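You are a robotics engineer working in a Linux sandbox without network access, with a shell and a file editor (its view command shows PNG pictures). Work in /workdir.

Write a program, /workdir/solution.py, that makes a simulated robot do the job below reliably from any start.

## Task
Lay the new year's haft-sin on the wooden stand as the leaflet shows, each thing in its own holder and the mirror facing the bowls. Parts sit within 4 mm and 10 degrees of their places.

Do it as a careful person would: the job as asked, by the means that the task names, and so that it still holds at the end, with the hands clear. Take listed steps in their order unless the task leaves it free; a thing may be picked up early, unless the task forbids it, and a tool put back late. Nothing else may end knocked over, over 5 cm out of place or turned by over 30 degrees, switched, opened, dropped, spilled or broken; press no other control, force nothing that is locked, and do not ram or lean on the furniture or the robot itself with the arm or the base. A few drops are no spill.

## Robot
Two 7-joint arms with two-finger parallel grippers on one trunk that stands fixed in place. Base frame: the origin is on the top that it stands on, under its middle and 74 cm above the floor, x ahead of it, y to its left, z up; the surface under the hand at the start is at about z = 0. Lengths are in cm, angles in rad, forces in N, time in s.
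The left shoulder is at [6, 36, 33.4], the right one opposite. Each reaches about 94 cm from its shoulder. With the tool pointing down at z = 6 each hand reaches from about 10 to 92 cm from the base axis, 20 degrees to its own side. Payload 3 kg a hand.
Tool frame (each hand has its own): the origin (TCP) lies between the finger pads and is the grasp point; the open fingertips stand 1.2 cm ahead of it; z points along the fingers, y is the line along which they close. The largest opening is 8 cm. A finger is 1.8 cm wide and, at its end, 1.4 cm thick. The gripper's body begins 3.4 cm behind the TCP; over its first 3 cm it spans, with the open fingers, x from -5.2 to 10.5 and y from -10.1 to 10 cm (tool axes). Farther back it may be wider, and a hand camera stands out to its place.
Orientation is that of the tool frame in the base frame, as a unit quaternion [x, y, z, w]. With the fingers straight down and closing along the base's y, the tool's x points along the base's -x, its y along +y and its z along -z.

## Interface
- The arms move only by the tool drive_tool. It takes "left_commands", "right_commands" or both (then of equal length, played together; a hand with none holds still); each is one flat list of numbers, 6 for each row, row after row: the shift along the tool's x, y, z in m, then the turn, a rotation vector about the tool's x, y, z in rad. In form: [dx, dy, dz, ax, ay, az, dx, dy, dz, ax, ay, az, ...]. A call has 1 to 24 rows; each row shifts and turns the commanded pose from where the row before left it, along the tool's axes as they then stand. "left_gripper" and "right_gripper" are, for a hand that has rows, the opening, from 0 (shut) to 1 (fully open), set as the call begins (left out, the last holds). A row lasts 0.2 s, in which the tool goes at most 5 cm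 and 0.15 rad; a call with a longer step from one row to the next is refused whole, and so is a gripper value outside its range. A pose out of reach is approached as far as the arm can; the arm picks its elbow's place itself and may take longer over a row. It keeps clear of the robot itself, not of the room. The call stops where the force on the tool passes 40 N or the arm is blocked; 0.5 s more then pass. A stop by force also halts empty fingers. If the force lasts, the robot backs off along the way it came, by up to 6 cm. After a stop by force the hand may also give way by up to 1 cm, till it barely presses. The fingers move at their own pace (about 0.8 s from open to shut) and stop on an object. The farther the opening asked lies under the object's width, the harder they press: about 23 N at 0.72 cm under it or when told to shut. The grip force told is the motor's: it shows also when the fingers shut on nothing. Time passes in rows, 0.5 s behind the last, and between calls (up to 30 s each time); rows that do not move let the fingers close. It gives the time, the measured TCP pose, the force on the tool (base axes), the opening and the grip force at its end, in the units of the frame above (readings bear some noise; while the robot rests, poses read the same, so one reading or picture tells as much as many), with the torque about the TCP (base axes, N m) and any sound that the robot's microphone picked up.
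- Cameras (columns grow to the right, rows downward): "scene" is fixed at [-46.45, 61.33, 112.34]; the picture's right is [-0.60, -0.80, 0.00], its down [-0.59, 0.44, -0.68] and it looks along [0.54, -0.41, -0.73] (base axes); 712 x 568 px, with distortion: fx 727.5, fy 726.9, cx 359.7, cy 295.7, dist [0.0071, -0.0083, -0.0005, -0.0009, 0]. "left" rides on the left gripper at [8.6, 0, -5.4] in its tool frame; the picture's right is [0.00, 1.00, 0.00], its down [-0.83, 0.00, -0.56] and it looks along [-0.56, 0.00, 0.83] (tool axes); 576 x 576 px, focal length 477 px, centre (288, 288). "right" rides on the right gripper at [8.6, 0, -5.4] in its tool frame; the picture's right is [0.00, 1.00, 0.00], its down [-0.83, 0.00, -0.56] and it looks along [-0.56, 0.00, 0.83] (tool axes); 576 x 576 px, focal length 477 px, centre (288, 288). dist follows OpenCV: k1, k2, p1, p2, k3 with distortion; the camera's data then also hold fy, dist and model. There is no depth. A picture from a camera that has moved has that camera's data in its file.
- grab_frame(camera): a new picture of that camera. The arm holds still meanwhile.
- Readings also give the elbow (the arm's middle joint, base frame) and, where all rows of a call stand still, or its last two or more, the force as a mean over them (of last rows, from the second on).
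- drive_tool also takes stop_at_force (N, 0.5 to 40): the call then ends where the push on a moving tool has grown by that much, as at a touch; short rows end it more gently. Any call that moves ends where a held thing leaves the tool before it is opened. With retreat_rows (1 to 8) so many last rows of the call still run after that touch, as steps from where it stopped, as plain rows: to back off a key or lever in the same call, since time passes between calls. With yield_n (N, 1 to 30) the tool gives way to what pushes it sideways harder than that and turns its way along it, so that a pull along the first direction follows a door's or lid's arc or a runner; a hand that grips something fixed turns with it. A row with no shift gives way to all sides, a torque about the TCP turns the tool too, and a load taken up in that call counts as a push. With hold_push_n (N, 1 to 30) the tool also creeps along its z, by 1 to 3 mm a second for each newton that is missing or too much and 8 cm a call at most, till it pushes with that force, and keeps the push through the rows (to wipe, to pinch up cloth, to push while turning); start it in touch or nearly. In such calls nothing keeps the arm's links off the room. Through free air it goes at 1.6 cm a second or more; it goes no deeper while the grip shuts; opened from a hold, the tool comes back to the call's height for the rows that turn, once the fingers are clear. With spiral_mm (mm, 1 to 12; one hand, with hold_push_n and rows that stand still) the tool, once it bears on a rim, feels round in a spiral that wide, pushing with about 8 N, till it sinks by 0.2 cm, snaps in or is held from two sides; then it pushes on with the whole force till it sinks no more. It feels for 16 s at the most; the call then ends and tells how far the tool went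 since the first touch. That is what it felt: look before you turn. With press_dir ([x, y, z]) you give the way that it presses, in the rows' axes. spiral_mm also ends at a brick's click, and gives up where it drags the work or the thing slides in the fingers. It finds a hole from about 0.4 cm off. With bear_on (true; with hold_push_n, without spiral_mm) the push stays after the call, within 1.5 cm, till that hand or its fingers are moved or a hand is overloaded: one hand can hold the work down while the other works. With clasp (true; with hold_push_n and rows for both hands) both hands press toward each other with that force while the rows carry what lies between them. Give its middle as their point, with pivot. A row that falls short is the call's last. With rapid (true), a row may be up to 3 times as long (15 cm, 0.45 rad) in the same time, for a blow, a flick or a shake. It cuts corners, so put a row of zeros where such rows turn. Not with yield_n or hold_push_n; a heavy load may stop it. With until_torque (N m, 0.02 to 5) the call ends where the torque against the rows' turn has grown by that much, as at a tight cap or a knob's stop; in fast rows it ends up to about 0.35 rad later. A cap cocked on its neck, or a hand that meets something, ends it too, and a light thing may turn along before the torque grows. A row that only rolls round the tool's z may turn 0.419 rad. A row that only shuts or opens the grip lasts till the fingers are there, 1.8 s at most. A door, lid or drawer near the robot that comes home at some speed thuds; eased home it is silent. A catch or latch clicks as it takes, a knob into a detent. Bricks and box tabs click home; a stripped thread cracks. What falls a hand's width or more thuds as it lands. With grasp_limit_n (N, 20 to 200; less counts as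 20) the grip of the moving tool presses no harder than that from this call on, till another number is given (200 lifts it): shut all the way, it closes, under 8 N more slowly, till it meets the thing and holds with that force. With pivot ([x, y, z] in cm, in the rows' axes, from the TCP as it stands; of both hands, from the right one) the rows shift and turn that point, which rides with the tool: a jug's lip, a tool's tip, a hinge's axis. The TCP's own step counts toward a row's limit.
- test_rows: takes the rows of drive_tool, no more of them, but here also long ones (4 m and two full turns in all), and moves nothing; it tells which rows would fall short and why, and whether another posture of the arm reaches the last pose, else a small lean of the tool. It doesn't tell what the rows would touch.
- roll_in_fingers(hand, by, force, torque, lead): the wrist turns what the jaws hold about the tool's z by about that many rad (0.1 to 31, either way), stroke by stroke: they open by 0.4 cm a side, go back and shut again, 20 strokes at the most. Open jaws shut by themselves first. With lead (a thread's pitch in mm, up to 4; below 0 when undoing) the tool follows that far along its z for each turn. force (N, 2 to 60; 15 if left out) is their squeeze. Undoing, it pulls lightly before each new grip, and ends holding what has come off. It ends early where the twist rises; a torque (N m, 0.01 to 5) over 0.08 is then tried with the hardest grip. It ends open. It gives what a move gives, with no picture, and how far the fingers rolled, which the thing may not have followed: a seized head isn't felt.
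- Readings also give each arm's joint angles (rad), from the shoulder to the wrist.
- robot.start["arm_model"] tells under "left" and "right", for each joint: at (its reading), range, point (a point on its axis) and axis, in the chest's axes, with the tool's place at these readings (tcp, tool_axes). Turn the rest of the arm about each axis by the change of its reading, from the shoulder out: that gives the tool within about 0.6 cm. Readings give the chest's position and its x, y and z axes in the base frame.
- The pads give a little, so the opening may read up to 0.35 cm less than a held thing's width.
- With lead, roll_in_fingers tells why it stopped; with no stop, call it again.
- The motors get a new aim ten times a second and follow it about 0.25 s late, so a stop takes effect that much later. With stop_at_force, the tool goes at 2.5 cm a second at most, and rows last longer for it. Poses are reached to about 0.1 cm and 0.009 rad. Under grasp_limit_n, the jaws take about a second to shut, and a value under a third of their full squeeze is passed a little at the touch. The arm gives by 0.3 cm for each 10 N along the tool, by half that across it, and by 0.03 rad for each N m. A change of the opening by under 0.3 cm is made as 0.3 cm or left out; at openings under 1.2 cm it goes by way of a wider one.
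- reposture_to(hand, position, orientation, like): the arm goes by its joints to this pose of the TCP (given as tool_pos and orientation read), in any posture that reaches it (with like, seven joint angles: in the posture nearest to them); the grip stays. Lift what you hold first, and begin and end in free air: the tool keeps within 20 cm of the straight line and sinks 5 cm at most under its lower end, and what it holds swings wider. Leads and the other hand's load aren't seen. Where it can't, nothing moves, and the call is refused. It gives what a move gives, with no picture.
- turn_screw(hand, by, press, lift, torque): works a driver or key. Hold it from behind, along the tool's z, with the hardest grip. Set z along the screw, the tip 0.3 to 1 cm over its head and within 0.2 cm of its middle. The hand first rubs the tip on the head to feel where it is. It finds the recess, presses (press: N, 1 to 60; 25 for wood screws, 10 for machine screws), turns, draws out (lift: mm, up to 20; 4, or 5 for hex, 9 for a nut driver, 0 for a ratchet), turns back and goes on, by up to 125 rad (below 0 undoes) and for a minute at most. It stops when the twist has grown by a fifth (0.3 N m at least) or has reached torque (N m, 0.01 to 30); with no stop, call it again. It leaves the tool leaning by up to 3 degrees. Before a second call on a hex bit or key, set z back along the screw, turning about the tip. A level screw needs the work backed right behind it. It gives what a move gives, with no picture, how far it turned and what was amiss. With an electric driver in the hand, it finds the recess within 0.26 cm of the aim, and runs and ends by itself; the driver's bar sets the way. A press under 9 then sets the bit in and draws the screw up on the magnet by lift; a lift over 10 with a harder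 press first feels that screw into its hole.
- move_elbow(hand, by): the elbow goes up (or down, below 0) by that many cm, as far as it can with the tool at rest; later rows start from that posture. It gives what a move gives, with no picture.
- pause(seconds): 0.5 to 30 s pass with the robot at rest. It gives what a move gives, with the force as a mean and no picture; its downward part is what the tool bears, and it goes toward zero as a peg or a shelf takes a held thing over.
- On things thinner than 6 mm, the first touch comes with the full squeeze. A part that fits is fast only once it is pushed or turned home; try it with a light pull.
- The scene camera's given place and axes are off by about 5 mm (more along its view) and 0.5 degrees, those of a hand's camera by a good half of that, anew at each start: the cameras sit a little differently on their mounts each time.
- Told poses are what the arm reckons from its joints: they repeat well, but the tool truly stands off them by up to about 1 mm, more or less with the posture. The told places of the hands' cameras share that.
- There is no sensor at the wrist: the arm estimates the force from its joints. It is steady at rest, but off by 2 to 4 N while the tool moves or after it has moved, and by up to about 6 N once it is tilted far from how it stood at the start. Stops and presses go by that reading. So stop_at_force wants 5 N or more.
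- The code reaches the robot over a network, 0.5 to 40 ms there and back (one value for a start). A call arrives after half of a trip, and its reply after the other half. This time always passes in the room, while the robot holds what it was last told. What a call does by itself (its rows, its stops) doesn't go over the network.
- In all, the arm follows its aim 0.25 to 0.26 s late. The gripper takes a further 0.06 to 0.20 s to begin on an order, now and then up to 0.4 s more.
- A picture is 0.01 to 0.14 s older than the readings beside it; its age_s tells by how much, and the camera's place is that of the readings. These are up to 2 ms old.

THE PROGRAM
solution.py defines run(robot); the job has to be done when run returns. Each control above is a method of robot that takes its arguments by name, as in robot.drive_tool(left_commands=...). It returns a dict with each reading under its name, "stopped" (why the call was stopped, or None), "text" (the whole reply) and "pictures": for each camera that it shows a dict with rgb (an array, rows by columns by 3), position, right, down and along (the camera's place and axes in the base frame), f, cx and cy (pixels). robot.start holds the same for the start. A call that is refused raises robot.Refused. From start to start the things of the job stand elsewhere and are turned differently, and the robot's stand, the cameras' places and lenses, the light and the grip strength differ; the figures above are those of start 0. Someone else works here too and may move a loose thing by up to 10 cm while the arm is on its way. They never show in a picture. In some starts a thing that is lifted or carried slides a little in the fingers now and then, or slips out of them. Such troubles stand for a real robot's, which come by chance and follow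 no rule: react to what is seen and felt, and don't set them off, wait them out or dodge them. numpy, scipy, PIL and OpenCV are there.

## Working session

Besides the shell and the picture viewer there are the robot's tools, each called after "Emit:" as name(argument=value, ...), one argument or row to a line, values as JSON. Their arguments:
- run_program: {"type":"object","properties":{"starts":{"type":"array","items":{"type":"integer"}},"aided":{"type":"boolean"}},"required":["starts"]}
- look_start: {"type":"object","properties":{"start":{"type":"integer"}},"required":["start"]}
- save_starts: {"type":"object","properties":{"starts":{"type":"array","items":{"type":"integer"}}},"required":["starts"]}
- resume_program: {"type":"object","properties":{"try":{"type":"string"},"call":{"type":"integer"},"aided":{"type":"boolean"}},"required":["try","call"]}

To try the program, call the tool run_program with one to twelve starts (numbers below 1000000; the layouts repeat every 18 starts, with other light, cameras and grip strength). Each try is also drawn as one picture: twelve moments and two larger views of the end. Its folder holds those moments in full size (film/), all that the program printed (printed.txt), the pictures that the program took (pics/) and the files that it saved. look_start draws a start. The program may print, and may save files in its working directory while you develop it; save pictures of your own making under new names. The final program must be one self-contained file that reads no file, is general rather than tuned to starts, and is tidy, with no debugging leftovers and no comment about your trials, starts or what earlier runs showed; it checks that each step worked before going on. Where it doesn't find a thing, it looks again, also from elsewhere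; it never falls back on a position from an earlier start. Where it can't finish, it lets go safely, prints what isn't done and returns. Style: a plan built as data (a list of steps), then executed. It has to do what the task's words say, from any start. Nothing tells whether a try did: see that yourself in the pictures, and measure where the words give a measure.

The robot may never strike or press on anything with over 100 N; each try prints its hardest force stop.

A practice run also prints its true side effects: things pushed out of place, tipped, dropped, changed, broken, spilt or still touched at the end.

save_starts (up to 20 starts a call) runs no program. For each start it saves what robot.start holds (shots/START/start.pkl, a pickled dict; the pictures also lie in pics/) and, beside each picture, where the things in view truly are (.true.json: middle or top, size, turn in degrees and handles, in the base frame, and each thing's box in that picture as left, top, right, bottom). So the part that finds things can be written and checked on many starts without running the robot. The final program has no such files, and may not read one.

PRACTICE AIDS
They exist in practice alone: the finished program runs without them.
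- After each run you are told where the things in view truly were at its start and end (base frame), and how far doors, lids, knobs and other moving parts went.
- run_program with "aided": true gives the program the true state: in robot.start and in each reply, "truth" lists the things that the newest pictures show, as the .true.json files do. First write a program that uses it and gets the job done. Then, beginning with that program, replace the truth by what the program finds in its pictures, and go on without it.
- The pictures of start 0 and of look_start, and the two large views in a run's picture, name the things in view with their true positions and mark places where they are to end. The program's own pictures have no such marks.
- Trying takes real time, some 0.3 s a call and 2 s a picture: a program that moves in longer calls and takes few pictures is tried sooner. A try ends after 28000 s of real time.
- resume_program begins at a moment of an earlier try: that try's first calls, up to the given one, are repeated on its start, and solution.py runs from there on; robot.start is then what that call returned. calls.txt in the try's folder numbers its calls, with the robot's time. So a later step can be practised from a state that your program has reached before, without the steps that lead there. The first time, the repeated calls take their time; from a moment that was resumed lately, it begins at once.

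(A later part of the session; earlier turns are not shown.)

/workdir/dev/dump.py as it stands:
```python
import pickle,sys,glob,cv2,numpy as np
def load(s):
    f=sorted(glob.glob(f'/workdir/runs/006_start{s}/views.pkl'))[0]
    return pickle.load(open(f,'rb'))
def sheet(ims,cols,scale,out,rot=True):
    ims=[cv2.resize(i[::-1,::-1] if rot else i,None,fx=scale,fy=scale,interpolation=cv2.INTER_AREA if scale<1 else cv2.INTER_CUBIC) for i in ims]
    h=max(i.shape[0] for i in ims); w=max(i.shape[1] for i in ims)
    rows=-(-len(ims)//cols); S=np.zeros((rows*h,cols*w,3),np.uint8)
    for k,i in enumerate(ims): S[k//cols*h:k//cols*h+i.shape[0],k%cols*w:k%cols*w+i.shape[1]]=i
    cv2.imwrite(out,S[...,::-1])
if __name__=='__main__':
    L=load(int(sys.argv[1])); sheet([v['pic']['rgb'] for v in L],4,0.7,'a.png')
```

```bash
cd /workdir/dev; cat p5_route.py p6_scene.py
```

```text
# ------------------------------------------------------------------------------ planning a transfer

TRAVEL_HEIGHT = 30.0               # of the empty hand, over everything on the table
ENTRY = 6.0                        # the last stretch to a grasp goes along the fingers
PLAY = 1.5                         # how much wider than the thing the jaws open
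HAND_ROOM, LINK_ROOM, CARRY_ROOM = 0.35, 1.0, 1.8      # the least clearances
CARRY_HEIGHT = 6.0                 # the least for a load, so that it passes over a stray bowl
CARRY_STEPS = 10
LEAN_COST = 4.0                    # for each rad of lean
ALL_YAWS = np.arange(-180, 180, 4) * DEG
RIGHTING_LEANS = np.arange(-84, 37, 8) * DEG           # at which a fallen thing may be taken up


@dataclass
class Route:
    """How one arm takes a thing from where it stands to its goal."""
    arm: Arm
    joints: np.ndarray             # the posture over the thing
    carry: np.ndarray              # stances from over the thing to over the goal
    path: np.ndarray               # all the tool's poses, from over the thing to clear of the goal
    cost: float


def jaw_yaw(frame, kind):
    """The yaw, up to half a turn, at which the jaws lie right for a thing; None if any will do."""
    if lies(frame):
        return np.arctan2(frame[1, 2], frame[0, 2])
    return None if kind.round else heading(frame) + np.pi / 2


def grasp_pose(frame, kind, yaw, lean):
    """Where the tool takes a thing, with the fingertips off the ground."""
    tool = backed(tool_pose([*moved(frame, kind.grip * UP[None])[0], yaw, lean]), kind.short)
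    room = moved(tool, finger_points(0))[:, 2].min() - moved(frame, kind.hull)[:, 2].min()
    return shifted(tool, max(0.0, HAND_ROOM + 0.05 - room) * UP)


def as_held(tool, frame, kind):
    """A thing's frame in the tool's, once the jaws have centred it and set it square."""
    held = np.linalg.inv(tool) @ frame
    grip = held[:3, 3] + kind.grip * held[:3, 2]
    held = pose(turn=turn_onto(held[:3, 2], held[:3, 2] * (1, 0, 1))) @ held
    return shifted(held, grip * (1, 0, 1) - held[:3, 3] - kind.grip * held[:3, 2])


def backed(tool, by):
    return shifted(tool, -by * tool[..., :3, 2])


def at_height(tool, z):
    return shifted(tool, np.multiply.outer(z - tool[..., 2, 3], UP))


def way_out(tool):
    """Poses (..., n, 4, 4) that take an open hand from a grasp to the travel height."""
    entry = backed(tool, ENTRY)
    heights = np.linspace(entry[..., 2, 3], TRAVEL_HEIGHT, 4)
    return np.stack([backed(tool, ENTRY / 2), *[at_height(entry, z) for z in heights]], -3)


def skyline(solids):
    """For each cell of the table's map, the height that keeps clear of the solids."""
    rows, columns = (corner + CELL * np.arange(count) for corner, count in zip(MAP_CORNER, MAP_CELLS))
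    heights = np.full(MAP_CELLS, CARRY_HEIGHT)
    for solid in solids:
        centre, size = solid.frame[:3, 3], np.linalg.norm(solid.span) + solid.grown + CARRY_ROOM
        near = np.ix_(np.abs(rows - centre[0]) < size, np.abs(columns - centre[1]) < size)
        top = centre[2] + np.abs(solid.frame[2, :3]) @ solid.span + solid.grown
        if 0 < top and 2 * centre[2] - top < TRAVEL_HEIGHT:
            over = solid.distance(grid(rows[near[0]], columns[near[1]], centre[2:])) < CARRY_ROOM
            heights[near] = np.maximum(heights[near], (top + CARRY_ROOM) * over.reshape(heights[near].shape))
    return heights


def carries(arm, starts, ends, load, heights):
    """The lowest level ways between stances, round the arm's foot or nearer to it."""
    foot = complex(*arm.chain.shoulder[:2])
    first, last = (stances[:, 0] + 1j * stances[:, 1] - foot for stances in (starts, ends))
    part = np.linspace(0, 1, 3 * CARRY_STEPS + 1)[:, None]
    straight = first + part * (last - first)
    arc = (abs(first) + part * (abs(last) - abs(first))) * np.exp(
        1j * (np.angle(first) + part * (np.angle(last) - np.angle(first))))
    ways = []
    for bulge in (arc, straight, straight * (1 - part * (1 - part))):
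        way = np.swapaxes(starts + part[..., None] * (ends - starts), 0, 1)
        way[..., 0], way[..., 1], way[..., 2] = (bulge.T + foot).real, (bulge.T + foot).imag, 0
        points = moved(tool_pose(way), load)
        cells = np.clip(np.rint((points[..., :2] - MAP_CORNER) / CELL).astype(int), 0, np.array(MAP_CELLS) - 1)
        needed = (heights[cells[..., 0], cells[..., 1]] - points[..., 2]).max((1, 2))
        way[..., 2] = np.maximum(needed, np.maximum(starts[:, 2], ends[:, 2]) + 3)[:, None]
        ways.append(way[:, ::3])
    ways = np.array(ways)
    return ways[np.argmin(ways[:, :, 0, 2] + np.arange(3)[:, None], 0), np.arange(len(starts))]


def squeeze(room, least, ample):
    """What it costs to have only this much room: nothing if it is ample, endless under the least."""
    return np.where(room < least, np.inf, 3 * np.clip((ample - room) / (ample - least), 0, 1) ** 2)


def crowding(own, world):
    """What an arm's tight room costs; the robot guards its own parts, so there it may be tried."""
    return squeeze(own, -1.0, 5) + 6 * np.maximum(0, LINK_ROOM - own) + squeeze(world, LINK_ROOM, 5)


def hand_room(tools, gap, solids):
    """The room that the open hand has at these poses and on its way to them."""
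    return np.min([clearance(moved(backed(tools, by), hand_points(gap)), solids)
                   for by in np.linspace(0, ENTRY, 3)], 0)


def roomy_stances(frame, held, yaws, lean, gap, solids):
    """The stances at which the open hand fits round a thing, and what their tightness costs."""
    stances = np.array([(0, 0, 0, yaw, lean) for yaw in yaws])
    stances[:, :3] = frame[:3, 3] - tool_pose(stances)[:, :3, :3] @ held[:3, 3]
    room = hand_room(tool_pose(stances), gap, solids)
    sectors = np.array_split(np.arange(len(yaws)), min(18, len(yaws)))
    best = [sector[np.argmax(room[sector])] for sector in sectors if room[sector].max() > HAND_ROOM]
    return stances[best], squeeze(room[best], HAND_ROOM, 1.6)


def footholds(arm, stances, costs, solids):
    """The postures in which the arm reaches the stances: each one's stance, joints and cost."""
    index, q = arm.chain.postures(tool_pose(stances))
    costs = costs[index] + 2 * arm.chain.strain(q) + crowding(*arm.chain.room(q, *solids))
    return stances[index], q, costs


def routes_with(arm, picks, places, load, solids, heights):
    """The routes that one arm has between roomy stances."""
    chain = arm.chain
    picks, pick_q, pick_cost = footholds(arm, *picks, solids)
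    if not np.isfinite(pick_cost).any():
        return []
    places, place_q, place_cost = footholds(arm, *places, solids)
    costs = pick_cost[:, None] + place_cost + 0.3 * np.abs(pick_q[:, None] - place_q).sum(2)
    order = np.argsort(costs, None)[:np.isfinite(costs).sum()]
    for batch in range(0, min(len(order), 240), 40):
        i, j = np.tile(np.unravel_index(order[batch:batch + 40], costs.shape), 2)
        starts, ends = picks[i], places[j]
        turn = wrapped(ends[:, 3] - starts[:, 3])
        ends[:, 3] = starts[:, 3] + turn - 2 * np.pi * np.sign(turn) * (np.arange(len(i)) >= len(i) / 2)
        carry = carries(arm, starts, ends, load, heights)
        grasp, release = tool_pose(starts)[:, None], tool_pose(ends)[:, None]
        rising, rises = chain.follow(pick_q[i], way_out(grasp[:, 0]))
        onward = np.concatenate([tool_pose(carry), release, way_out(release[:, 0])], 1)
        carrying, arrives = chain.follow(pick_q[i], onward)
        q = np.concatenate([rising, carrying], 1)
        good = np.flatnonzero(rises & arrives & (carry[:, 0, 2] < TRAVEL_HEIGHT + 5))
        if len(good):
            cost = (costs[i, j][good] + 2 * chain.strain(q[good]).max(1) + 0.15 * carry[good, 0, 2]
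                    + crowding(*chain.room(q[good], *solids)).max(1))
            path = np.concatenate([way_out(grasp[:, 0])[:, -4::-1], grasp, onward[:, :-3], onward[:, -1:]], 1)
            found = [Route(arm, rising[k, -1], carry[k], path[k], c) for k, c in zip(good, cost) if c < np.inf]
            if found:
                return found
    return []


def holds(thing, goal):
    """Ways to hold a thing, the plainest first: cost, then yaws and lean at it and at the goal.

    A fallen thing is stood up by a change of the lean on the way.
    """
    kind = thing.kind
    yaws = [jaw_yaw(frame, kind) for frame in (thing.frame, goal)]
    righting = tilt(thing.frame) if lies(thing.frame) and not lies(goal) else 0.0
    found = []
    for lean in RIGHTING_LEANS if righting else np.array(kind.leans) * DEG:
        for half in (0.0,) if yaws[0] is None else (0.0, np.pi):
            first, last = (ALL_YAWS if yaw is None else [yaw + half] for yaw in yaws)
            leans = np.array([lean, lean + righting * np.cos(half)])
            if -95 * DEG < leans[1] < 60 * DEG:
                cost = LEAN_COST * (np.abs(leans - kind.leans[0] * DEG) + np.maximum(leans, 0)).max()
                found.append((cost, first, leans[0], last, leans[1]))
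    return sorted(found, key=lambda hold: hold[0])


def plan_routes(arms, thing, goal, things):
    """The ways to bring the thing to the goal, the best first."""
    kind, routes = thing.kind, []
    low = [TABLE] + [solid for other in things if other is not thing for solid in other.solids()]
    standing = WALL + MAST + low
    heights = skyline(standing + [solid for arm in arms for solid in arm.chain.foot])
    for cost, pick_yaws, pick_lean, place_yaws, place_lean in holds(thing, goal):
        if routes and min(route.cost for route in routes) < 5 + cost:
            break
        frame = thing.frame if lies(thing.frame) else pose(thing.place, heading(thing.frame) * UP)
        held = np.linalg.inv(grasp_pose(frame, kind, pick_yaws[0], pick_lean)) @ frame
        load = np.vstack([hand_points(kind.width)[::2], *[solid.at(held).filling() for solid in kind.solids]])
        picks = roomy_stances(frame, held, pick_yaws, pick_lean, kind.width + PLAY, standing)
        places = roomy_stances(goal, held, place_yaws, place_lean, kind.width + PLAY, standing)
        for arm, idle in zip(arms, arms[::-1]) if len(picks[0]) and len(places[0]) else ():
            solids = MAST + idle.chain.solids(PARKED), WALL, low
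            routes += [replace(route, cost=route.cost + cost)
                       for route in routes_with(arm, picks, places, load, solids, heights)]
    return sorted(routes, key=lambda route: route.cost)


def varied(routes, count=6):
    """The best routes of which no two are alike."""
    chosen = []
    for route in routes:
        if all(route.arm is not other.arm or np.abs(route.joints - other.joints).max() > 0.6
               or abs(route.carry[-1, 3] - other.carry[-1, 3]) > 0.8 for other in chosen):
            chosen.append(route)
    return chosen[:count]


def free_spots(arms, thing, things):
    """Poses for the thing on the table with room all round, those handy for both arms first."""
    spots = grid(np.arange(12, 64, 3), np.arange(-57, 58, 3), [0])
    solids = WALL + MAST + [solid for arm in arms for solid in arm.chain.foot]
    solids += [solid for other in things if other is not thing for solid in other.solids()]
    room = clearance(spots[:, None] + 1.5 * UP, solids, enough=12.0)
    reach = np.array([np.linalg.norm(spots[:, :2] - arm.chain.shoulder[:2], axis=1) for arm in arms])
    chosen = []
    for i in np.argsort(np.square((reach - 48) / 12).sum(0) - room):
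        if room[i] > 5 and all(np.linalg.norm(spots[i] - spot) > 9 for spot in [thing.place, *chosen]):
            chosen.append(spots[i])
    upright = [pose(spot) for spot in chosen[:8] if thing.kind.stout]
    lying = [pose(spot, turn * DEG * UP) @ at_rest(thing.kind, tilt(thing.frame))
             for spot in chosen[:4] for turn in range(0, 360, 60) if lies(thing.frame)]
    return upright + lying


def detours(arms, thing, goal, things):
    """Moves, of the thing or of one in its way, after which it can be brought to the goal."""
    loose = [other for other in things if other is thing or other.kind.stout and not other.holder]
    for mover in sorted(loose, key=lambda other: np.linalg.norm(other.place - thing.place))[:4]:
        for spot in free_spots(arms, mover, things):
            after = [replace(other, frame=spot) if other is mover else other for other in things]
            if (plan_routes(arms, mover, spot, things)
                    and plan_routes(arms, after[things.index(thing)], goal, after)):
                yield mover, spot


# ------------------------------------------------------------------------------ looking about

# Views of the table, for the left hand and mirrored for the right: target, distance, yaw, lean.
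SURVEY = [((50, 16, 0), 58, 0, -15), ((18, 18, 0), 55, 0, -45), ((18, 56, 0), 55, 40, -35),
          ((50, 52, 0), 58, 10, -15)]
STAND_VIEWS = [(70, -22), (0, -5), (-90, -15), (-160, -28)]
SEARCH_SPOTS = grid([8, 28, 48, 66], np.linspace(-66, 66, 7), [0])
UNSEEN = {"leaflet": box((45, 80), (-90, 90), (0, 27)),       # where these may be till they are found
          "mirror": box((-5, 80), (-90, 90), (0, 18))}
MOVABLE = [name for name, kind in KINDS.items() if kind.grip]
FINDING_ORDER = [["stand"], ["leaflet"], ["rack"], ["egg rest"], ["mirror"], MOVABLE]


class Scene:
    """What is known of the table, and the looks of the empty hands that keep it up to date."""

    def __init__(self, robot):
        readings = dict(robot.start)
        self.arms = [Arm(robot, readings, side) for side in ("left", "right")]
        self.things, self.last_seen = [], {}

    def named(self, name):
        return next((thing for thing in self.things if thing.name == name), None)

    def missing(self, names):
        return [name for name in names
                if sum(thing.name == name for thing in self.things) < KINDS[name].count]

    def lose(self, thing, place):
        self.things.remove(thing)
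        self.last_seen[thing.name] = np.array([*place[:2], 2.0])

    def other(self, arm):
        return self.arms[arm is self.arms[0]]

    def room_along(self, arm, postures):
        """The room that the arm has in these postures: to the robot, and to everything else."""
        idle = self.other(arm)
        standing = [solid for thing in self.things for solid in thing.solids()]
        standing += [solid for name, solid in UNSEEN.items() if not self.named(name)]
        return arm.chain.room(postures, MAST + idle.chain.solids(idle.joints), [TABLE, *WALL, *standing])

    def travel(self, arm, q):
        """Take the empty hand to a posture, over everything on the table; tells whether it could."""
        def cost(way):
            own, world = self.room_along(arm, way)
            slack = max(0.0, LINK_ROOM + 0.5 - min(world[0], world[-1]))
            return crowding(np.maximum(own, -1), world + slack).max() + 0.01 * len(way)

        if arm.tool[2, 3] < TRAVEL_HEIGHT - 1:
            arm.drive([at_height(arm.tool, TRAVEL_HEIGHT)])
        if arm.gap < OPEN - 0.2:
            arm.set_gap(OPEN)
        tried = []
        while np.abs(arm.joints - q).max() > 0.03:
            ways = joint_ways(arm.joints, q)
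            costs = [np.inf if i in tried else cost(way) for i, way in enumerate(ways)]
            tried.append(np.argmin(costs))
            if min(costs) == np.inf:
                return False
            if arm.swing(ways[tried[-1]]):
                break
        return True

    def take_over(self, arm):
        """Get the other arm out of this one's way."""
        self.travel(self.other(arm), PARKED)

    def ease(self, arm, postures):
        """What it costs to look from these postures; endless where there is too little room."""
        own, world = self.room_along(arm, postures)
        return 2 * arm.chain.strain(postures) + crowding(own - 1.5, world - 1.0)

    def look_from(self, arm, target, distance, yaw, lean):
        """A list with the view from there, or an empty one if the arm can't get there."""
        self.take_over(arm)
        postures = arm.chain.postures(viewpoint(target, distance, yaw * arm.sign * DEG, lean * DEG)[None])[1]
        for q in postures:
            if self.ease(arm, q[None])[0] < np.inf and self.travel(arm, q):
                return [picture(arm)]
        return []

    def outlooks(self, arm, target, distances, leans, screens=()):
        """Postures with a free sight of the target, the easiest first: cost, the view's yaw, joints."""
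        screens = [*screens, *MAST, *[solid for one in self.arms for solid in one.chain.foot]]
        screens += [solid for thing in self.things for solid in thing.solids()
                    if not thing.kind.floor and np.linalg.norm((thing.middle - target)[:2]) > 2]
        sides = grid(distances, np.arange(-180, 180, 15) * DEG, np.array(leans) * DEG)
        tools = np.array([viewpoint(target, *side) for side in sides])
        index, postures = arm.chain.postures(tools)
        if not len(index):
            return []
        sights = np.linspace(target, moved(tools[index], CAMERA_AT[None])[:, 0], 30, axis=1)[:, 2:]
        costs = self.ease(arm, postures) + 0.1 * sides[index, 0] + squeeze(clearance(sights, screens), 0.5, 2.5)
        return [(costs[i], sides[index[i], 1], postures[i]) for i in np.argsort(costs) if costs[i] < np.inf]

    def look_round(self, target, count):
        """Up to this many views of a place, from sides that are well apart."""
        views, yaws = [], []
        for arm in sorted(self.arms, key=lambda arm: abs(np.linalg.norm(target - arm.chain.shoulder) - 50)):
            self.take_over(arm)
            for _, yaw, q in self.outlooks(arm, target, (38, 48), (0, -15)):
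                if all(abs(wrapped(yaw - other)) > 70 * DEG for other in yaws) and self.travel(arm, q):
                    views.append(picture(arm))
                    yaws.append(yaw)
                if len(views) == count:
                    return views
        return views

    def take_stock(self, names, views):
        """Enter what the views show of these kinds, and look for the rest where they show least."""
        def enter(views):
            for group in FINDING_ORDER:
                self.things += find(views, self.missing(name for name in group if name in names), self.things)

        def coverage(spot):
            return sum(view.shows(Thing("apple", pose(spot)), self.things) > 0.9 for view in views)

        enter(views)
        for spot in sorted(SEARCH_SPOTS, key=coverage) if self.missing(names) else ():
            enter(self.look_round(spot, 2))
            if not self.missing(names):
                return

    def survey(self):
        """Find the stand, set the cameras right by its holders, and find everything round it."""
        for arm in self.arms:
            back = shifted(arm.tool, (min(0, 58 - arm.tool[0, 3]), 0, 2))
            arm.drive([back, at_height(back, 40)])
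        for arm in sorted(self.arms, key=lambda arm: -arm.sign * arm.tool[1, 3]):
            self.travel(arm, PARKED)
        views = [view for arm in self.arms for target, *rest in SURVEY
                 for view in self.look_from(arm, np.array(target) * (1, arm.sign, 1), *rest)]
        self.take_stock(["stand"], views)
        stand = self.named("stand")
        if not stand:
            raise Trouble("the stand was not found")
        top = stand.place + STAND_TOP * UP
        for arm in self.arms[::-1]:
            close = [view for side in STAND_VIEWS for view in self.look_from(arm, top, 42, *side)]
            fit = calibrate(close, stand) if len(close) > 1 else None
            if not fit or fit.agreed < 0.6:
                raise Trouble("the stand's holders could not be made out")
            stand.frame = arm.stand = fit.frame
            views += close
        self.take_stock(KINDS, views)

    def search(self, name):
        """Look for a thing, upright or fallen: where it was last seen, then all over the table."""
        near = self.last_seen.get(name, self.named("stand").place)
        for spot in [near, *sorted(SEARCH_SPOTS, key=lambda spot: np.linalg.norm(spot - near))]:
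            glimpsed = find_anyhow(self.look_round(spot, 2), name, self.things)
            views = self.look_round(glimpsed.middle, 3) if glimpsed else []
            seen = find_anyhow(views, name, self.things) if glimpsed else None
            if seen:
                self.things.append(seen)
                for view in views:
                    self.refresh(view, but=seen)
                return
        raise Trouble(f"the {name} was not found")

    def refresh(self, view, but=None):
        """Bring the loose things up to date with a view; gives those that it should show but doesn't."""
        unsure = [thing for thing in self.things if thing.kind.grip and not thing.holder and thing is not but]
        gone = []
        for thing in unsure[:]:
            if view.shows(thing, self.things) > 0.7:
                seen = remeasured([view], thing, self.things, 0.5)
                if seen.quality > FOUND:
                    thing.frame = seen.frame
                    unsure.remove(thing)
                else:
                    gone.append(thing)
        sure = [thing for thing in self.things if thing not in unsure]
        for seen in find([view], {thing.name for thing in unsure}, sure):
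            thing = min((thing for thing in unsure if thing.name == seen.name),
                        key=lambda thing: np.linalg.norm(thing.place - seen.place))
            if not lies(thing.frame) and np.linalg.norm(thing.place - seen.place) < 13:
                thing.frame = seen.frame
                gone = [other for other in gone if other is not thing]
        return gone

    def review_stand(self, count):
        """Look whether the stand is still in its place, and follow it if not; gives the views."""
        stand = self.named("stand")
        views = self.look_round(stand.place + STAND_TOP * UP, count)
        guesses = [stand, *find(views, ["stand"], [])] if views else []
        seen = max((measured(views, guess, self.things, (0.5, 0.5, 0, 0, 0, DEG)) for guess in guesses),
                   key=lambda seen: seen.agreed, default=stand)
        shift = seen.frame @ np.linalg.inv(stand.frame)
        if seen.quality > FOUND and np.linalg.norm(seen.place - stand.place) + 20 * abs(heading(shift)) > 0.4:
            for thing in [stand, *[thing for thing in self.things if thing.holder]]:
                thing.frame = shift @ thing.frame
            for arm in self.arms:
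                arm.stand = shift @ arm.stand
        return views

    def stand_shift(self, view, near):
        """The move that takes the stand, round a pose on it, to where the view shows it."""
        stand = self.named("stand")
        seen = measured([view], replace(stand, frame=view.arm.stand), self.things,
                        (0.15, 0.15, 0.08, 0, 0, 0.2 * DEG), near)
        return seen.frame @ np.linalg.inv(stand.frame)


def picture(arm):
    """A view from the arm's camera, once the arm has come to rest."""
    arm.call("pause", seconds=0.5)
    return View(arm, arm.robot.grab_frame(camera=arm.side)["pictures"][arm.side])
```

```bash
cd /workdir/dev; cat p7_job.py; cat wrapper.py tracer.py devlib.py sm.sh
```

```text
# ------------------------------------------------------------------------------ doing the job

HOVER = 2.5                        # of a foot over its holder, where both are measured
TOUCH = 6.0                        # N
SEAT_TRIES = [(0, 0), (0, 0), (0, 1), (0, -1), (1, 0), (-1, 0), (0, 2), (0, -2), (2, 0), (-2, 0)]
ATTEMPTS = 6
IN_PLACE, UPRIGHT = 0.35, 8 * DEG  # how far a thing that is laid may be off


class Job(Scene):
    """Takes the things to their holders."""

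    def goal(self, holder):
        return self.named("stand").frame @ pose((HOLDERS[holder].x, HOLDERS[holder].y, STAND_TOP))

    def undone(self):
        return [step for step in PLAN if all(thing.holder != step["holder"] for thing in self.things)]

    def line_up(self, thing, goal):
        """Bring a hand over the thing, in a posture from which it can reach the goal; gives its route."""
        for _ in range(4):
            planned = [other.middle for other in self.things]
            for route in varied(plan_routes(self.arms, thing, goal, self.things)):
                self.take_over(route.arm)
                if self.travel(route.arm, route.joints) and route.arm.can_follow(route.path):
                    break
            else:
                return None
            if thing in self.refresh(picture(route.arm)):
                self.lose(thing, thing.place)
                raise Trouble(f"the {thing.name} is not where it was seen")
            if all(np.linalg.norm(other.middle - was) < 1 for other, was in zip(self.things, planned)):
                return route
        raise Trouble(f"the things round the {thing.name} keep moving")

    def pick(self, route, thing):
        """Grasp the thing; gives its frame in the tool's."""
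        arm, kind = route.arm, thing.kind
        yaw, lean = route.carry[0, 3:]

        def grasp():
            square = jaw_yaw(thing.frame, kind)
            return grasp_pose(thing.frame, kind, yaw if square is None else yaw + wrapped(2 * (square - yaw)) / 2, lean)

        entry = backed(grasp(), ENTRY)
        arm.move([at_height(entry, TRAVEL_HEIGHT), entry], gap=kind.width + PLAY)
        seen = remeasured([picture(arm)], thing, self.things, 0.4)
        if seen.quality < FOUND:
            raise Trouble(f"the {thing.name} is not under the hand")
        thing.frame = seen.frame
        arm.move([backed(grasp(), ENTRY - 1)])
        if not arm.drive([grasp()], stop_at_force=10):
            arm.set_gap(0)
        if not grips(arm, thing):
            let_go(arm, thing)
            raise Trouble(f"the fingers did not get hold of the {thing.name}")
        return as_held(arm.tool, thing.frame, kind)

    def watch(self, arm, thing):
        """Bring the other hand to where it sees what this one holds, best from along the jaws."""
        screens = [ball(point, 0.5) for point in moved(arm.tool, hand_points(arm.gap))]
        screens += [ball(*one) for one in zip(arm.chain.balls(arm.joints[None])[1][0], LINK_RADII)]
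        jaws = np.arctan2(arm.tool[1, 1], arm.tool[0, 1])
        outlooks = self.outlooks(self.other(arm), thing.place + 2 * UP, (30, 38, 46), (0, 15, 30), screens)
        outlooks.sort(key=lambda outlook: outlook[0] + 8 * np.sin(outlook[1] - jaws) ** 4)
        return any(self.travel(self.other(arm), q) for _, _, q in outlooks[:5])

    def sight_in_hand(self, arm, thing, held, goal, rim, watched):
        """Measure the held thing against the stand; gives its frame in the tool's, and the goal.

        It takes two views to follow a thing that has slid far in the fingers.
        """
        views = [picture(arm)]
        tool = views[0].tool
        thing.frame = tool @ held
        shift = self.stand_shift(views[0], goal) if rim else np.eye(4)
        if watched:
            views.append(picture(self.other(arm)))
            views[1].screens += [*views[0].screens, moved(tool, HAND_BODY)]
            views[1].told = shift @ np.linalg.inv(self.stand_shift(views[1], goal)) @ views[1].told
        jaws = pose(tool[:3, 3], np.arctan2(-tool[0, 1], tool[1, 1]) * UP)
        fits = [measured(views, thing, self.things, size * np.array(thing.kind.slide), jaws)
                for size in ((1, 4) if watched else (1,))]
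        thing.frame = fits[-1].frame if fits[-1].agreed > fits[0].agreed + 0.04 else fits[0].frame
        return np.linalg.inv(tool) @ thing.frame, shift @ goal

    def setting(self, arm, thing, held, goal):
        """The tool pose, turned as little as may be, that sets what it holds at the goal.

        Where that is tight the hand goes round the thing, or leaves a stout one askew to settle by itself.
        """
        kind, carried = thing.kind, arm.tool @ held
        turn = turn_onto(carried[:3, 2], goal[:3, 2]) if kind.round else carried[:3, :3] @ turn_between(carried, goal)
        ways = [(yaw, share) for yaw in (np.arange(-24, 25, 4) * DEG if kind.round else [0])
                for share in ((1, 0.5, 0) if kind.stout else [1])]
        tools = np.array([pose(turn=yaw * UP) @ pose(turn=share * turn) @ arm.tool for yaw, share in ways])
        tools = shifted(tools, goal[:3, 3] - (tools @ held)[:, :3, 3])
        solids = [TABLE] + [solid for other in self.things if other is not thing for solid in other.solids()]
        postures, reached = arm.chain.follow(np.tile(arm.joints, (len(tools), 1)), tools[:, None])
        links = arm.chain.room(postures[:, 0], [], WALL, solids)[1]
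        costs = (squeeze(hand_room(tools, kind.width + PLAY, solids), 0, 0.8) + squeeze(links, 0, 2) + 9 * ~reached
                 + [4 * abs(yaw) + 25 * (1 - share) * np.linalg.norm(turn) for yaw, share in ways])
        if costs.min() == np.inf:
            raise Trouble(f"the hand has no room to set the {thing.name} down as it holds it")
        return tools[np.argmin(costs)]

    def seat(self, arm, thing, grasped, goal, rim):
        """Lower the thing inside a rim of this height, and feel that it stands on the bottom.

        A stout thing that catches on the rim a second time is left to slide in by itself.
        """
        kind, held, seen, watched = thing.kind, grasped, goal, False
        for tried, aside in enumerate(SEAT_TRIES[:4 if kind.stout else None]):
            arm.move([shifted(self.setting(arm, thing, held, seen), (rim + HOVER) * UP)], stride=2.0)
            thing.frame = arm.tool @ held
            watched = watched or (rim and (kind.watched or tried) and self.watch(arm, thing))
            check_grip(arm, thing)
            held, seen = self.sight_in_hand(arm, thing, grasped, goal, rim, watched)
            aim = shifted(seen, (*np.multiply(aside, kind.leeway), 0))
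            arm.move([shifted(self.setting(arm, thing, held, aim), (rim + HOVER - 0.5) * UP)], stride=0.8)
            seated = shifted(arm.tool, aim[:3, 3] - (arm.tool @ held)[:3, 3])
            touched = arm.drive([shifted(seated, (rim + 0.5) * UP), shifted(seated, -UP)],
                                stride=(0.45, 0.2), stop_at_force=TOUCH)
            check_grip(arm, thing)
            thing.frame = arm.tool @ held
            enough = rim + 0.4 if kind.stout and tried else np.clip(0.55 * rim, 0.45, 0.8)
            if touched and thing.place[2] - seen[2, 3] < enough:
                return
            arm.move([shifted(arm.tool, UP)])
        raise Trouble(f"the {thing.name} does not go down into its place")

    def bring(self, route, thing, goal, rim=0.0):
        """Take the thing to the goal. After trouble it is put back, or looked for if it has fallen."""
        arm, way = route.arm, tool_pose(route.carry)
        held = self.pick(route, thing)
        grasp = arm.tool
        try:
            arm.move([at_height(grasp, way[0, 2, 3])], stride=1.5)
            check_grip(arm, thing)
            arm.move(way, stride=3.0, swing=0.1)
            check_grip(arm, thing)
            self.seat(arm, thing, held, goal, rim)
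        except Trouble:
            arm.call("pause", seconds=1)
            self.take_over(arm)
            if grips(arm, thing):
                put_back(arm, way, grasp)
                thing.frame = arm.tool @ held
                let_go(arm, thing)
            else:
                self.lose(thing, arm.tool[:3, 3])
            raise
        self.take_over(arm)
        let_go(arm, thing)

    def sits(self, thing, goal, views, spread):
        """Whether the views, each set right by the stand, show the thing at the goal."""
        if not views:
            return False
        for view in views:
            view.told = np.linalg.inv(self.stand_shift(view, goal)) @ view.told
        seen = measured(views, thing, self.things, spread, pose(thing.middle))
        thing.frame, thing.quality = faced(views, seen), seen.quality
        return (thing.quality > FOUND and np.linalg.norm(turn_between(goal, thing.frame)) < UPRIGHT
                and np.linalg.norm(thing.middle - moved(goal, thing.kind.middle[None])[0]) < IN_PLACE)

    def check(self, thing, holder, views):
        """Enter the thing as laid if it sits in the holder; where the views leave a doubt, look round it."""
        goal = thing.frame = self.goal(holder)
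        laid = (self.sits(thing, goal, views, (0.3, 0.3, 0, 0.03, 0.03, 0)) and thing.quality > 0.8
                or self.sits(thing, goal, self.look_round(thing.middle, 3), (0.6, 0.6, 0.5, 0.12, 0.12, 0)))
        thing.holder = holder if laid else None
        if not laid and thing.quality < FOUND:
            self.lose(thing, goal[:3, 3])

    def make_way(self, thing, goal):
        """Set the thing, or one that stands in its way, down where that frees a route to the goal."""
        for mover, spot in islice(detours(self.arms, thing, goal, self.things), 4):
            route = self.line_up(mover, spot)
            if route:
                return self.bring(route, mover, spot)
        raise Trouble(f"no arm can bring the {thing.name} to its place")

    def attempt(self, name, holder):
        """Try once to get a thing of this kind into the holder, or to clear the way for that."""
        goal = self.goal(holder)
        while self.missing([name]):
            self.search(name)
        thing = min((thing for thing in self.things if thing.name == name and not thing.holder),
                    key=lambda thing: np.linalg.norm(thing.place - goal[:3, 3]) - 1e3 * lies(thing.frame))
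        if np.linalg.norm(thing.place - goal[:3, 3]) < IN_PLACE:
            self.check(thing, holder, [])
            if thing.holder or thing not in self.things:
                return
        route = self.line_up(thing, goal)
        if not route:
            return self.make_way(thing, goal)
        self.bring(route, thing, goal, HOLDERS[holder].top - STAND_TOP)
        self.check(thing, holder, [picture(route.arm)])

    def lay(self, step):
        """Do one step of the plan, beginning anew after each trouble."""
        trouble = Trouble(f"the {step['thing']} does not sit in its place")
        for _ in range(ATTEMPTS):
            try:
                self.attempt(step["thing"], step["holder"])
            except Trouble as latest:
                trouble = latest
                self.review_stand(2)
            if step not in self.undone():
                return
        raise trouble

    def inspect(self):
        """Look over the whole stand, and strike out what no longer sits in its holder."""
        views = self.review_stand(4)
        for thing in [thing for thing in self.things if thing.holder]:
            self.check(thing, thing.holder, [view for view in views if view.shows(thing, self.things) > 0.5])


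def grips(arm, thing):
    return 0.6 * thing.kind.width < arm.gap < thing.kind.width + 0.4


def check_grip(arm, thing):
    if not grips(arm, thing):
        raise Trouble(f"the {thing.name} is no longer in the fingers")


def let_go(arm, thing):
    arm.set_gap(thing.kind.width + PLAY)
    arm.move([backed(arm.tool, ENTRY)], stride=1.0)


def put_back(arm, way, grasp):
    """Take what the hand holds back along its way, and set it down where it was taken up."""
    nearest = np.argmin(np.linalg.norm(way[:, :2, 3] - arm.tool[:2, 3], axis=1))
    arm.drive([at_height(arm.tool, way[nearest, 2, 3]), *way[nearest::-1], shifted(grasp, 3 * UP)],
              stride=2.0, swing=0.1)
    arm.drive([at_height(arm.tool, grasp[2, 3] - 1)], stride=0.2, stop_at_force=TOUCH)


def run(robot):
    job = Job(robot)
    try:
        job.survey()
        for _ in range(3):
            for step in job.undone():
                job.lay(step)
            job.inspect()
            if not job.undone():
                break
    except Trouble as trouble:
        print(f"Stopped: {trouble}.")
    for arm in job.arms:
        job.travel(arm, PARKED)
    for step in job.undone():
        print(f"Not done: step {step['step']}, the {step['thing']} into the {step['holder']}.")
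import sys; sys.path.insert(0,'/workdir/dev')
from tracer import run
# dev-only tracing of hs.Job
import resource,faulthandler,sys,pickle,traceback,time,numpy as np,cv2
sys.path.insert(0,'/workdir/dev')
import hs
from hs import *
from devlib import NAMES,vec
LOG=open('trace.txt','w'); VIEWS=[]; STATE={'truth':[],'n':0,'t':0,'job':None}
faulthandler.enable(LOG)
def say(*a): print(*a,file=LOG,flush=True)
class Spy:
    def __init__(s,r): s._r=r; s.start=r.start; s.Refused=r.Refused
    def __getattr__(s,n):
        f=getattr(s._r,n)
        def g(**k):
            STATE['n']+=1
            r=f(**k)
            if n=='grab_frame': STATE['truth']=r.get('truth') or []; STATE['pic']=r['pictures'][k['camera']]
            if n=='test_rows' and 'fall short' in r['text']: say('   test_rows:',r['text'][:200].replace('\n',' '))
            if r.get('time'): STATE['t']=r['time']
            if 'left the tool' in (r.get('stopped') or ''): say('   DROP at',r['left_tool_pos'] if 'left_commands' in k else r['right_tool_pos'])
            elif r.get('stopped') and not k.get('stop_at_force')==TOUCH: say('   stopped',n,r['stopped'][:150])
            return r
        return g
def true_of(th):
    tr=[t for t in STATE['truth'] if NAMES.get(t['name'])==th.name]
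    return min(tr,key=lambda t:np.linalg.norm(np.array(t['centre'])-th.middle)) if tr else None
def true_err(th):
    t=true_of(th)
    if not t: return ''
    return 'err %s truetilt %s'%(np.r_[th.middle[:2]-t['centre'][:2],moved(th.frame,th.kind.hull)[:,2].min()-t['foot_top_z'][0] if lies(th.frame) else th.place[2]-t['foot_top_z'][0]],t['tilt'])
def wrap(cls,name,before=None,after=None):
    f=getattr(cls,name)
    def g(*a,**k):
        if before: before(*a,**k)
        r=f(*a,**k)
        if after: after(r,*a,**k)
        return r
    setattr(cls,name,g)
def keep(v,arm):
    v.n=len(VIEWS); VIEWS.append(dict(side=arm.side,pic=dict(STATE['pic'],rgb=cv2.imencode('.png',STATE['pic']['rgb'])[1]),gap=arm.gap,mount=arm.camera_mount,fix=arm.camera_fix.copy(),truth=STATE['truth'],fits=[],things=[(t.name,t.frame.copy(),t.holder) for t in STATE['job'].things],tool=arm.tool,call=STATE['n']))
wrap(hs,'picture',after=keep)
wrap(Scene,'__init__',before=lambda job,r:STATE.update(job=job))
def meas(r,views,thing,things,spread,pivot=None):
    names=[sys._getframe(i).f_code.co_name for i in (2,3,4)]
    caller=next(n for n in names if n not in('remeasured','<genexpr>','<listcomp>','g'))
    if caller in('sightings','refresh'): return
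    for w in views: VIEWS[w.n]['fits'].append((caller,r.name,thing.frame.copy(),camera_frame(VIEWS[w.n]['pic'])@np.linalg.inv(w.told)@r.frame))
    P=thing.frame if pivot is None else pivot
    d=vec(np.linalg.inv(P)@r.frame@np.linalg.inv(thing.frame)@P)
    if r.name=='stand':
        if names[1]=='sight_in_hand' or caller!='stand_shift': say(f'   v{views[0].n} stand a{r.agreed:.2f} {d[:3]}')
    else: say(f'   v{[v.n for v in views]} {caller} {r.name} q{r.quality:.2f} a{r.agreed:.2f} change {d} tilt {tilt(r.frame)/DEG:.1f}',true_err(r))
wrap(hs,'measured',after=meas)
wrap(Scene,'survey',after=lambda r,job:say('survey t',STATE['t'],'views',len(VIEWS),[(t.name,round(t.quality,2)) for t in job.things if t.quality<.7],'missing',job.missing(KINDS),vec(job.named('stand').frame),*[vec(a.camera_fix) for a in job.arms]))
wrap(Job,'attempt',before=lambda job,n,h:say('LAY',n,h,'t',STATE['t'],'call',STATE['n']))
wrap(Job,'inspect',before=lambda job:say('LAY inspect t',STATE['t'],'call',STATE['n']))
wrap(Scene,'search',before=lambda job,*a:say('  SEARCH',a,job.last_seen.get(a[0])),after=lambda r,job,n:say('  FOUND',job.things[-1].middle,'tilt',round(tilt(job.things[-1].frame)/DEG),true_err(job.things[-1])))
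wrap(Scene,'travel',after=lambda r,job,arm,q:r or say('   NO TRAVEL',arm.side,arm.joints,q))
wrap(Job,'line_up',after=lambda r,job,th,g:say('  route',r and (r.arm.side,r.carry[0]/[1,1,1,DEG,DEG],r.carry[-1]/[1,1,1,DEG,DEG],round(r.cost,1))))
wrap(Job,'pick',after=lambda r,job,route,th:say('  held',vec(r)[:3],'gap',route.arm.gap))
def drove(r,arm,path,**k):
    if k.get('stop_at_force')==TOUCH: say('   touch miss',arm.tool[:3,3]-path[-1][:3,3]-UP,'gap',arm.gap,bool(r))
wrap(Job,'watch',after=lambda r,job,arm,th:say('  watch',r,job.other(arm).tool[:3,3]))
def sat(r,job,th,goal,views,spread):
    if views: say('  sits',r,'off',th.middle-moved(goal,th.kind.middle[None])[0])
wrap(Job,'sits',after=sat)
wrap(Job,'make_way',before=lambda *a:say('  MAKE WAY'))
wrap(Arm,'drive',after=drove)
oi=Trouble.__init__
def ti(s,*a):
    if 'does not sit' not in a[0]: say('  TROUBLE',*a,'t',STATE.get('t'),'call',STATE['n'])
    oi(s,*a)
Trouble.__init__=ti
def verdict():
    """true errors of the things against their holders, from the newest truths"""
    last={}
    for v in VIEWS:
        for t in v['truth']:
            n=NAMES.get(t['name'])
            if n=='candle': n+='L' if t['centre'][1]>STATE['job'].named('stand').place[1] else 'R'
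            last[n]=t
    if 'stand' not in last: return
    S=true_stand=pose((*last['stand']['centre'][:2],0),(0,0,(last['stand']['yaw']+90)*DEG)); out=[]; ok=True
    for st in PLAN:
        n=st['thing']+({'left socket':'L','right socket':'R'}.get(st['holder'],'')); h=HOLDERS[st['holder']]
        if n not in last: out.append(n+' unseen'); ok=False; continue
        t=last[n]; e=np.r_[np.array(t['centre'][:2])-moved(S,np.array([[h.x,h.y,0]]))[0,:2],t['foot_top_z'][0]-1.8]
        if np.linalg.norm(e)>.21 or t['tilt']>3: out.append(f"{n} {e} tilt {t['tilt']}")
        ok&=np.linalg.norm(e)<.4 and t['tilt']<10
    say('VERDICT','ok' if ok else 'BAD',last['stand']['centre'],*out)
def run(robot,main=None):
    t0=time.process_time()
    try: (main or hs.run)(Spy(robot))
    except Exception: say(traceback.format_exc()[-900:]); print(traceback.format_exc()[-150:])
    try: verdict()
    except Exception: say(traceback.format_exc()[-300:])
    say('END t',STATE.get('t'),'cpu',round(time.process_time()-t0),'views',len(VIEWS),'MB',resource.getrusage(0).ru_maxrss//1024); pickle.dump(VIEWS,open('views.pkl','wb'))
import pickle,sys,glob,cv2,numpy as np,time
sys.path.insert(0,'/workdir/dev')
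import hs
from hs import *
from dump import load,sheet
np.set_printoptions(precision=2,suppress=True,linewidth=170)
NAMES={'sumac bowl':'sumac','samanu bowl':'samanu','coin bowl':'coins','oleaster bowl':'oleaster','vinegar bowl':'vinegar','garlic bowl':'garlic','wheatgrass bowl':'wheatgrass','small apple':'apple','brass mirror':'mirror','red taper candle':'candle','blue wooden egg':'blue egg','yellow wooden egg':'yellow egg','leaflet':'leaflet','candle holder':'rack','egg rest':'egg rest','wooden stand':'stand'}
class FakeArm:
    def __init__(s,side,tool,pic):
        s.side=side; s.gap=8.0; s.camera_fix=np.eye(4); s.camera_mount=np.linalg.inv(tool)@camera_frame(pic); s.white=np.full(3,5.2,"f4")
def views_of(s):
    L=load(s); arms={}; V=[]
    for v in L:
        if v['side'] not in arms: arms[v['side']]=FakeArm(v['side'],v['tool'],v['pic'])
        w=View(arms[v['side']],v['pic']); w.rgb=v['pic']['rgb']; w.tag=v['tag']; w.truth=v['truth']; V.append(w)
    T=[]
    for v in L:
        for x in v['truth']:
            if not any(x['name']==t['name'] and np.allclose(x['centre'],t['centre'],atol=.5) for t in T): T.append(x)
    return arms,V,pickle.load(open("/workdir/dev/lay.pkl","rb"))[s%18]
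def draw(v,items,scale=1,crop=None,mask=None):
    im=v.rgb.astype("u1")
    if mask is not None: im[mask<.5]//=2
    im=cv2.resize(im,None,fx=scale,fy=scale,interpolation=cv2.INTER_CUBIC); allp=[]
    for frame,shapes in items:
        p,n=v.contours(frame,shapes) if isinstance(shapes,Kind) else v.outline(frame,shapes,3); uv=(v.project(moved(frame,p))+.5)*scale-.5; allp.append(uv)
        for u in uv:
            if abs(u).max()<5000: cv2.circle(im,(int(round(u[0])),int(round(u[1]))),0 if scale<2 else 1,(255,0,255),-1)
    if crop:
        uv=np.vstack(allp); c=(uv.min(0)+uv.max(0))/2
        im=cv2.getRectSubPix(im,(crop,crop),(float(int(c[0])),float(int(c[1]))))
    return im
def vec(F): return np.r_[F[:3,3],Rotation.from_matrix(F[:3,:3]).as_rotvec()/DEG]
def true_frame(t):
    n=NAMES[t['name']]; F=pose((t['centre'][0],t['centre'][1],t['foot_top_z'][0]),(0,0,(t['yaw']+90)*DEG if not KINDS[n].round else 0))
    if n=='leaflet': F=F@pose((-9.65,0,0))
    return F
def calibrated(s):
    FX=pickle.load(open('/workdir/dev/fx.pkl','rb')); arms,V,T=views_of(s)
    for side in arms: arms[side].camera_fix=FX[s,side]
    return arms,V,pickle.load(open("/workdir/dev/lay.pkl","rb"))[s%18]
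def old_views(run):
    B=pickle.load(open(f'/workdir/runs/{run}_start12/log.pkl','rb')); fx=np.load('/workdir/dev/ba1.npy'); out=[]
    for b in B:
        if b['cam']=='scene': out.append(None); continue
        st=b['st']; side=b['cam']; tool=pose(st[side+'_tool_pos'],Rotation.from_quat(st[side+'_orientation']).as_rotvec())
        a=FakeArm(side,tool,b['pic']); f=fx[:6] if side=='right' else fx[6:12]; a.camera_fix=pose(f[:3],f[3:]); a.gap=st[side+'_finger_gap']
        out.append(View(a,b['pic']))
    return out
def run_views(run,only=None):
    L=pickle.load(open(sorted(glob.glob(f'/workdir/runs/{run}*/views.pkl'),key=len)[0],'rb')); V=[]; white={}
    for i,v in enumerate(L):
        if only is not None and i not in only and i>8: V.append(None); continue
        if v['pic']['rgb'].ndim<3: v['pic']['rgb']=cv2.imdecode(v['pic']['rgb'],1)
        a=FakeArm(v['side'],np.eye(4),v['pic']); a.camera_mount=v['mount']; a.camera_fix=v['fix']; a.gap=v['gap']; a.white=white.get(v['side'],a.white)
        w=View(a,v['pic']); w.rgb=v['pic']['rgb']; white[v['side']]=a.white; w.d=v; w.truth=v['truth']; w.things=[Thing(n,f,1,h) for n,f,h in v['things']]; V.append(w)
    return V
def show_fits(V,idx,cols=3,scale=1,out='a.png',only=None,pick=slice(None)):
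    sheet([draw(V[i],[(f[3],KINDS[f[1]]) for f in V[i].d['fits'] if only is None or f[1]==only][pick],scale) for i in idx],cols,1,out)
def case_views(c):
    V=[]; white={}
    for v in c['views']:
        pic=dict(v['pic']); 
        if pic['rgb'].ndim<3: pic['rgb']=cv2.imdecode(pic['rgb'],1)
        a=FakeArm(v['side'],np.eye(4),pic); a.camera_mount=v['mount']; a.camera_fix=v['fix']; a.gap=v['gap']; a.white=white.get(v['side'],a.white)
        w=View(a,pic); w.rgb=pic['rgb']; white[v['side']]=a.white; w.d=v; w.truth=v['truth']; w.things=[Thing(n,f,1,h) for n,f,h in v['things']]; V.append(w)
    return V
def crop_at(v,p,size=110,scale=1.6,im=None):
    u=v.project(np.array(p,float)); return cv2.resize(cv2.getRectSubPix(v.rgb if im is None else im,(size,size),(float(u[0]),float(u[1]))),None,fx=scale,fy=scale,interpolation=cv2.INTER_CUBIC)
#!/bin/bash
# short summary of traces: sm.sh 013
for d in /workdir/runs/$1_*; do echo "== $(basename $d) $(tail -1 $d/trace.txt | cut -c1-60) touches $(grep -c 'touch miss' $d/trace.txt) $(grep VERDICT $d/trace.txt | cut -c1-300)"; grep -E "^LAY|TROUBLE|DROP|SEARCH|FOUND|MAKE|sits False|watch False|Error|test_rows|stopped|NO TRAVEL" $d/trace.txt | awk '/^LAY/{l=$0;next}{if(l!=""){print l;l=""};print}' | cut -c1-${2:-130} | head -${3:-25}; done
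```

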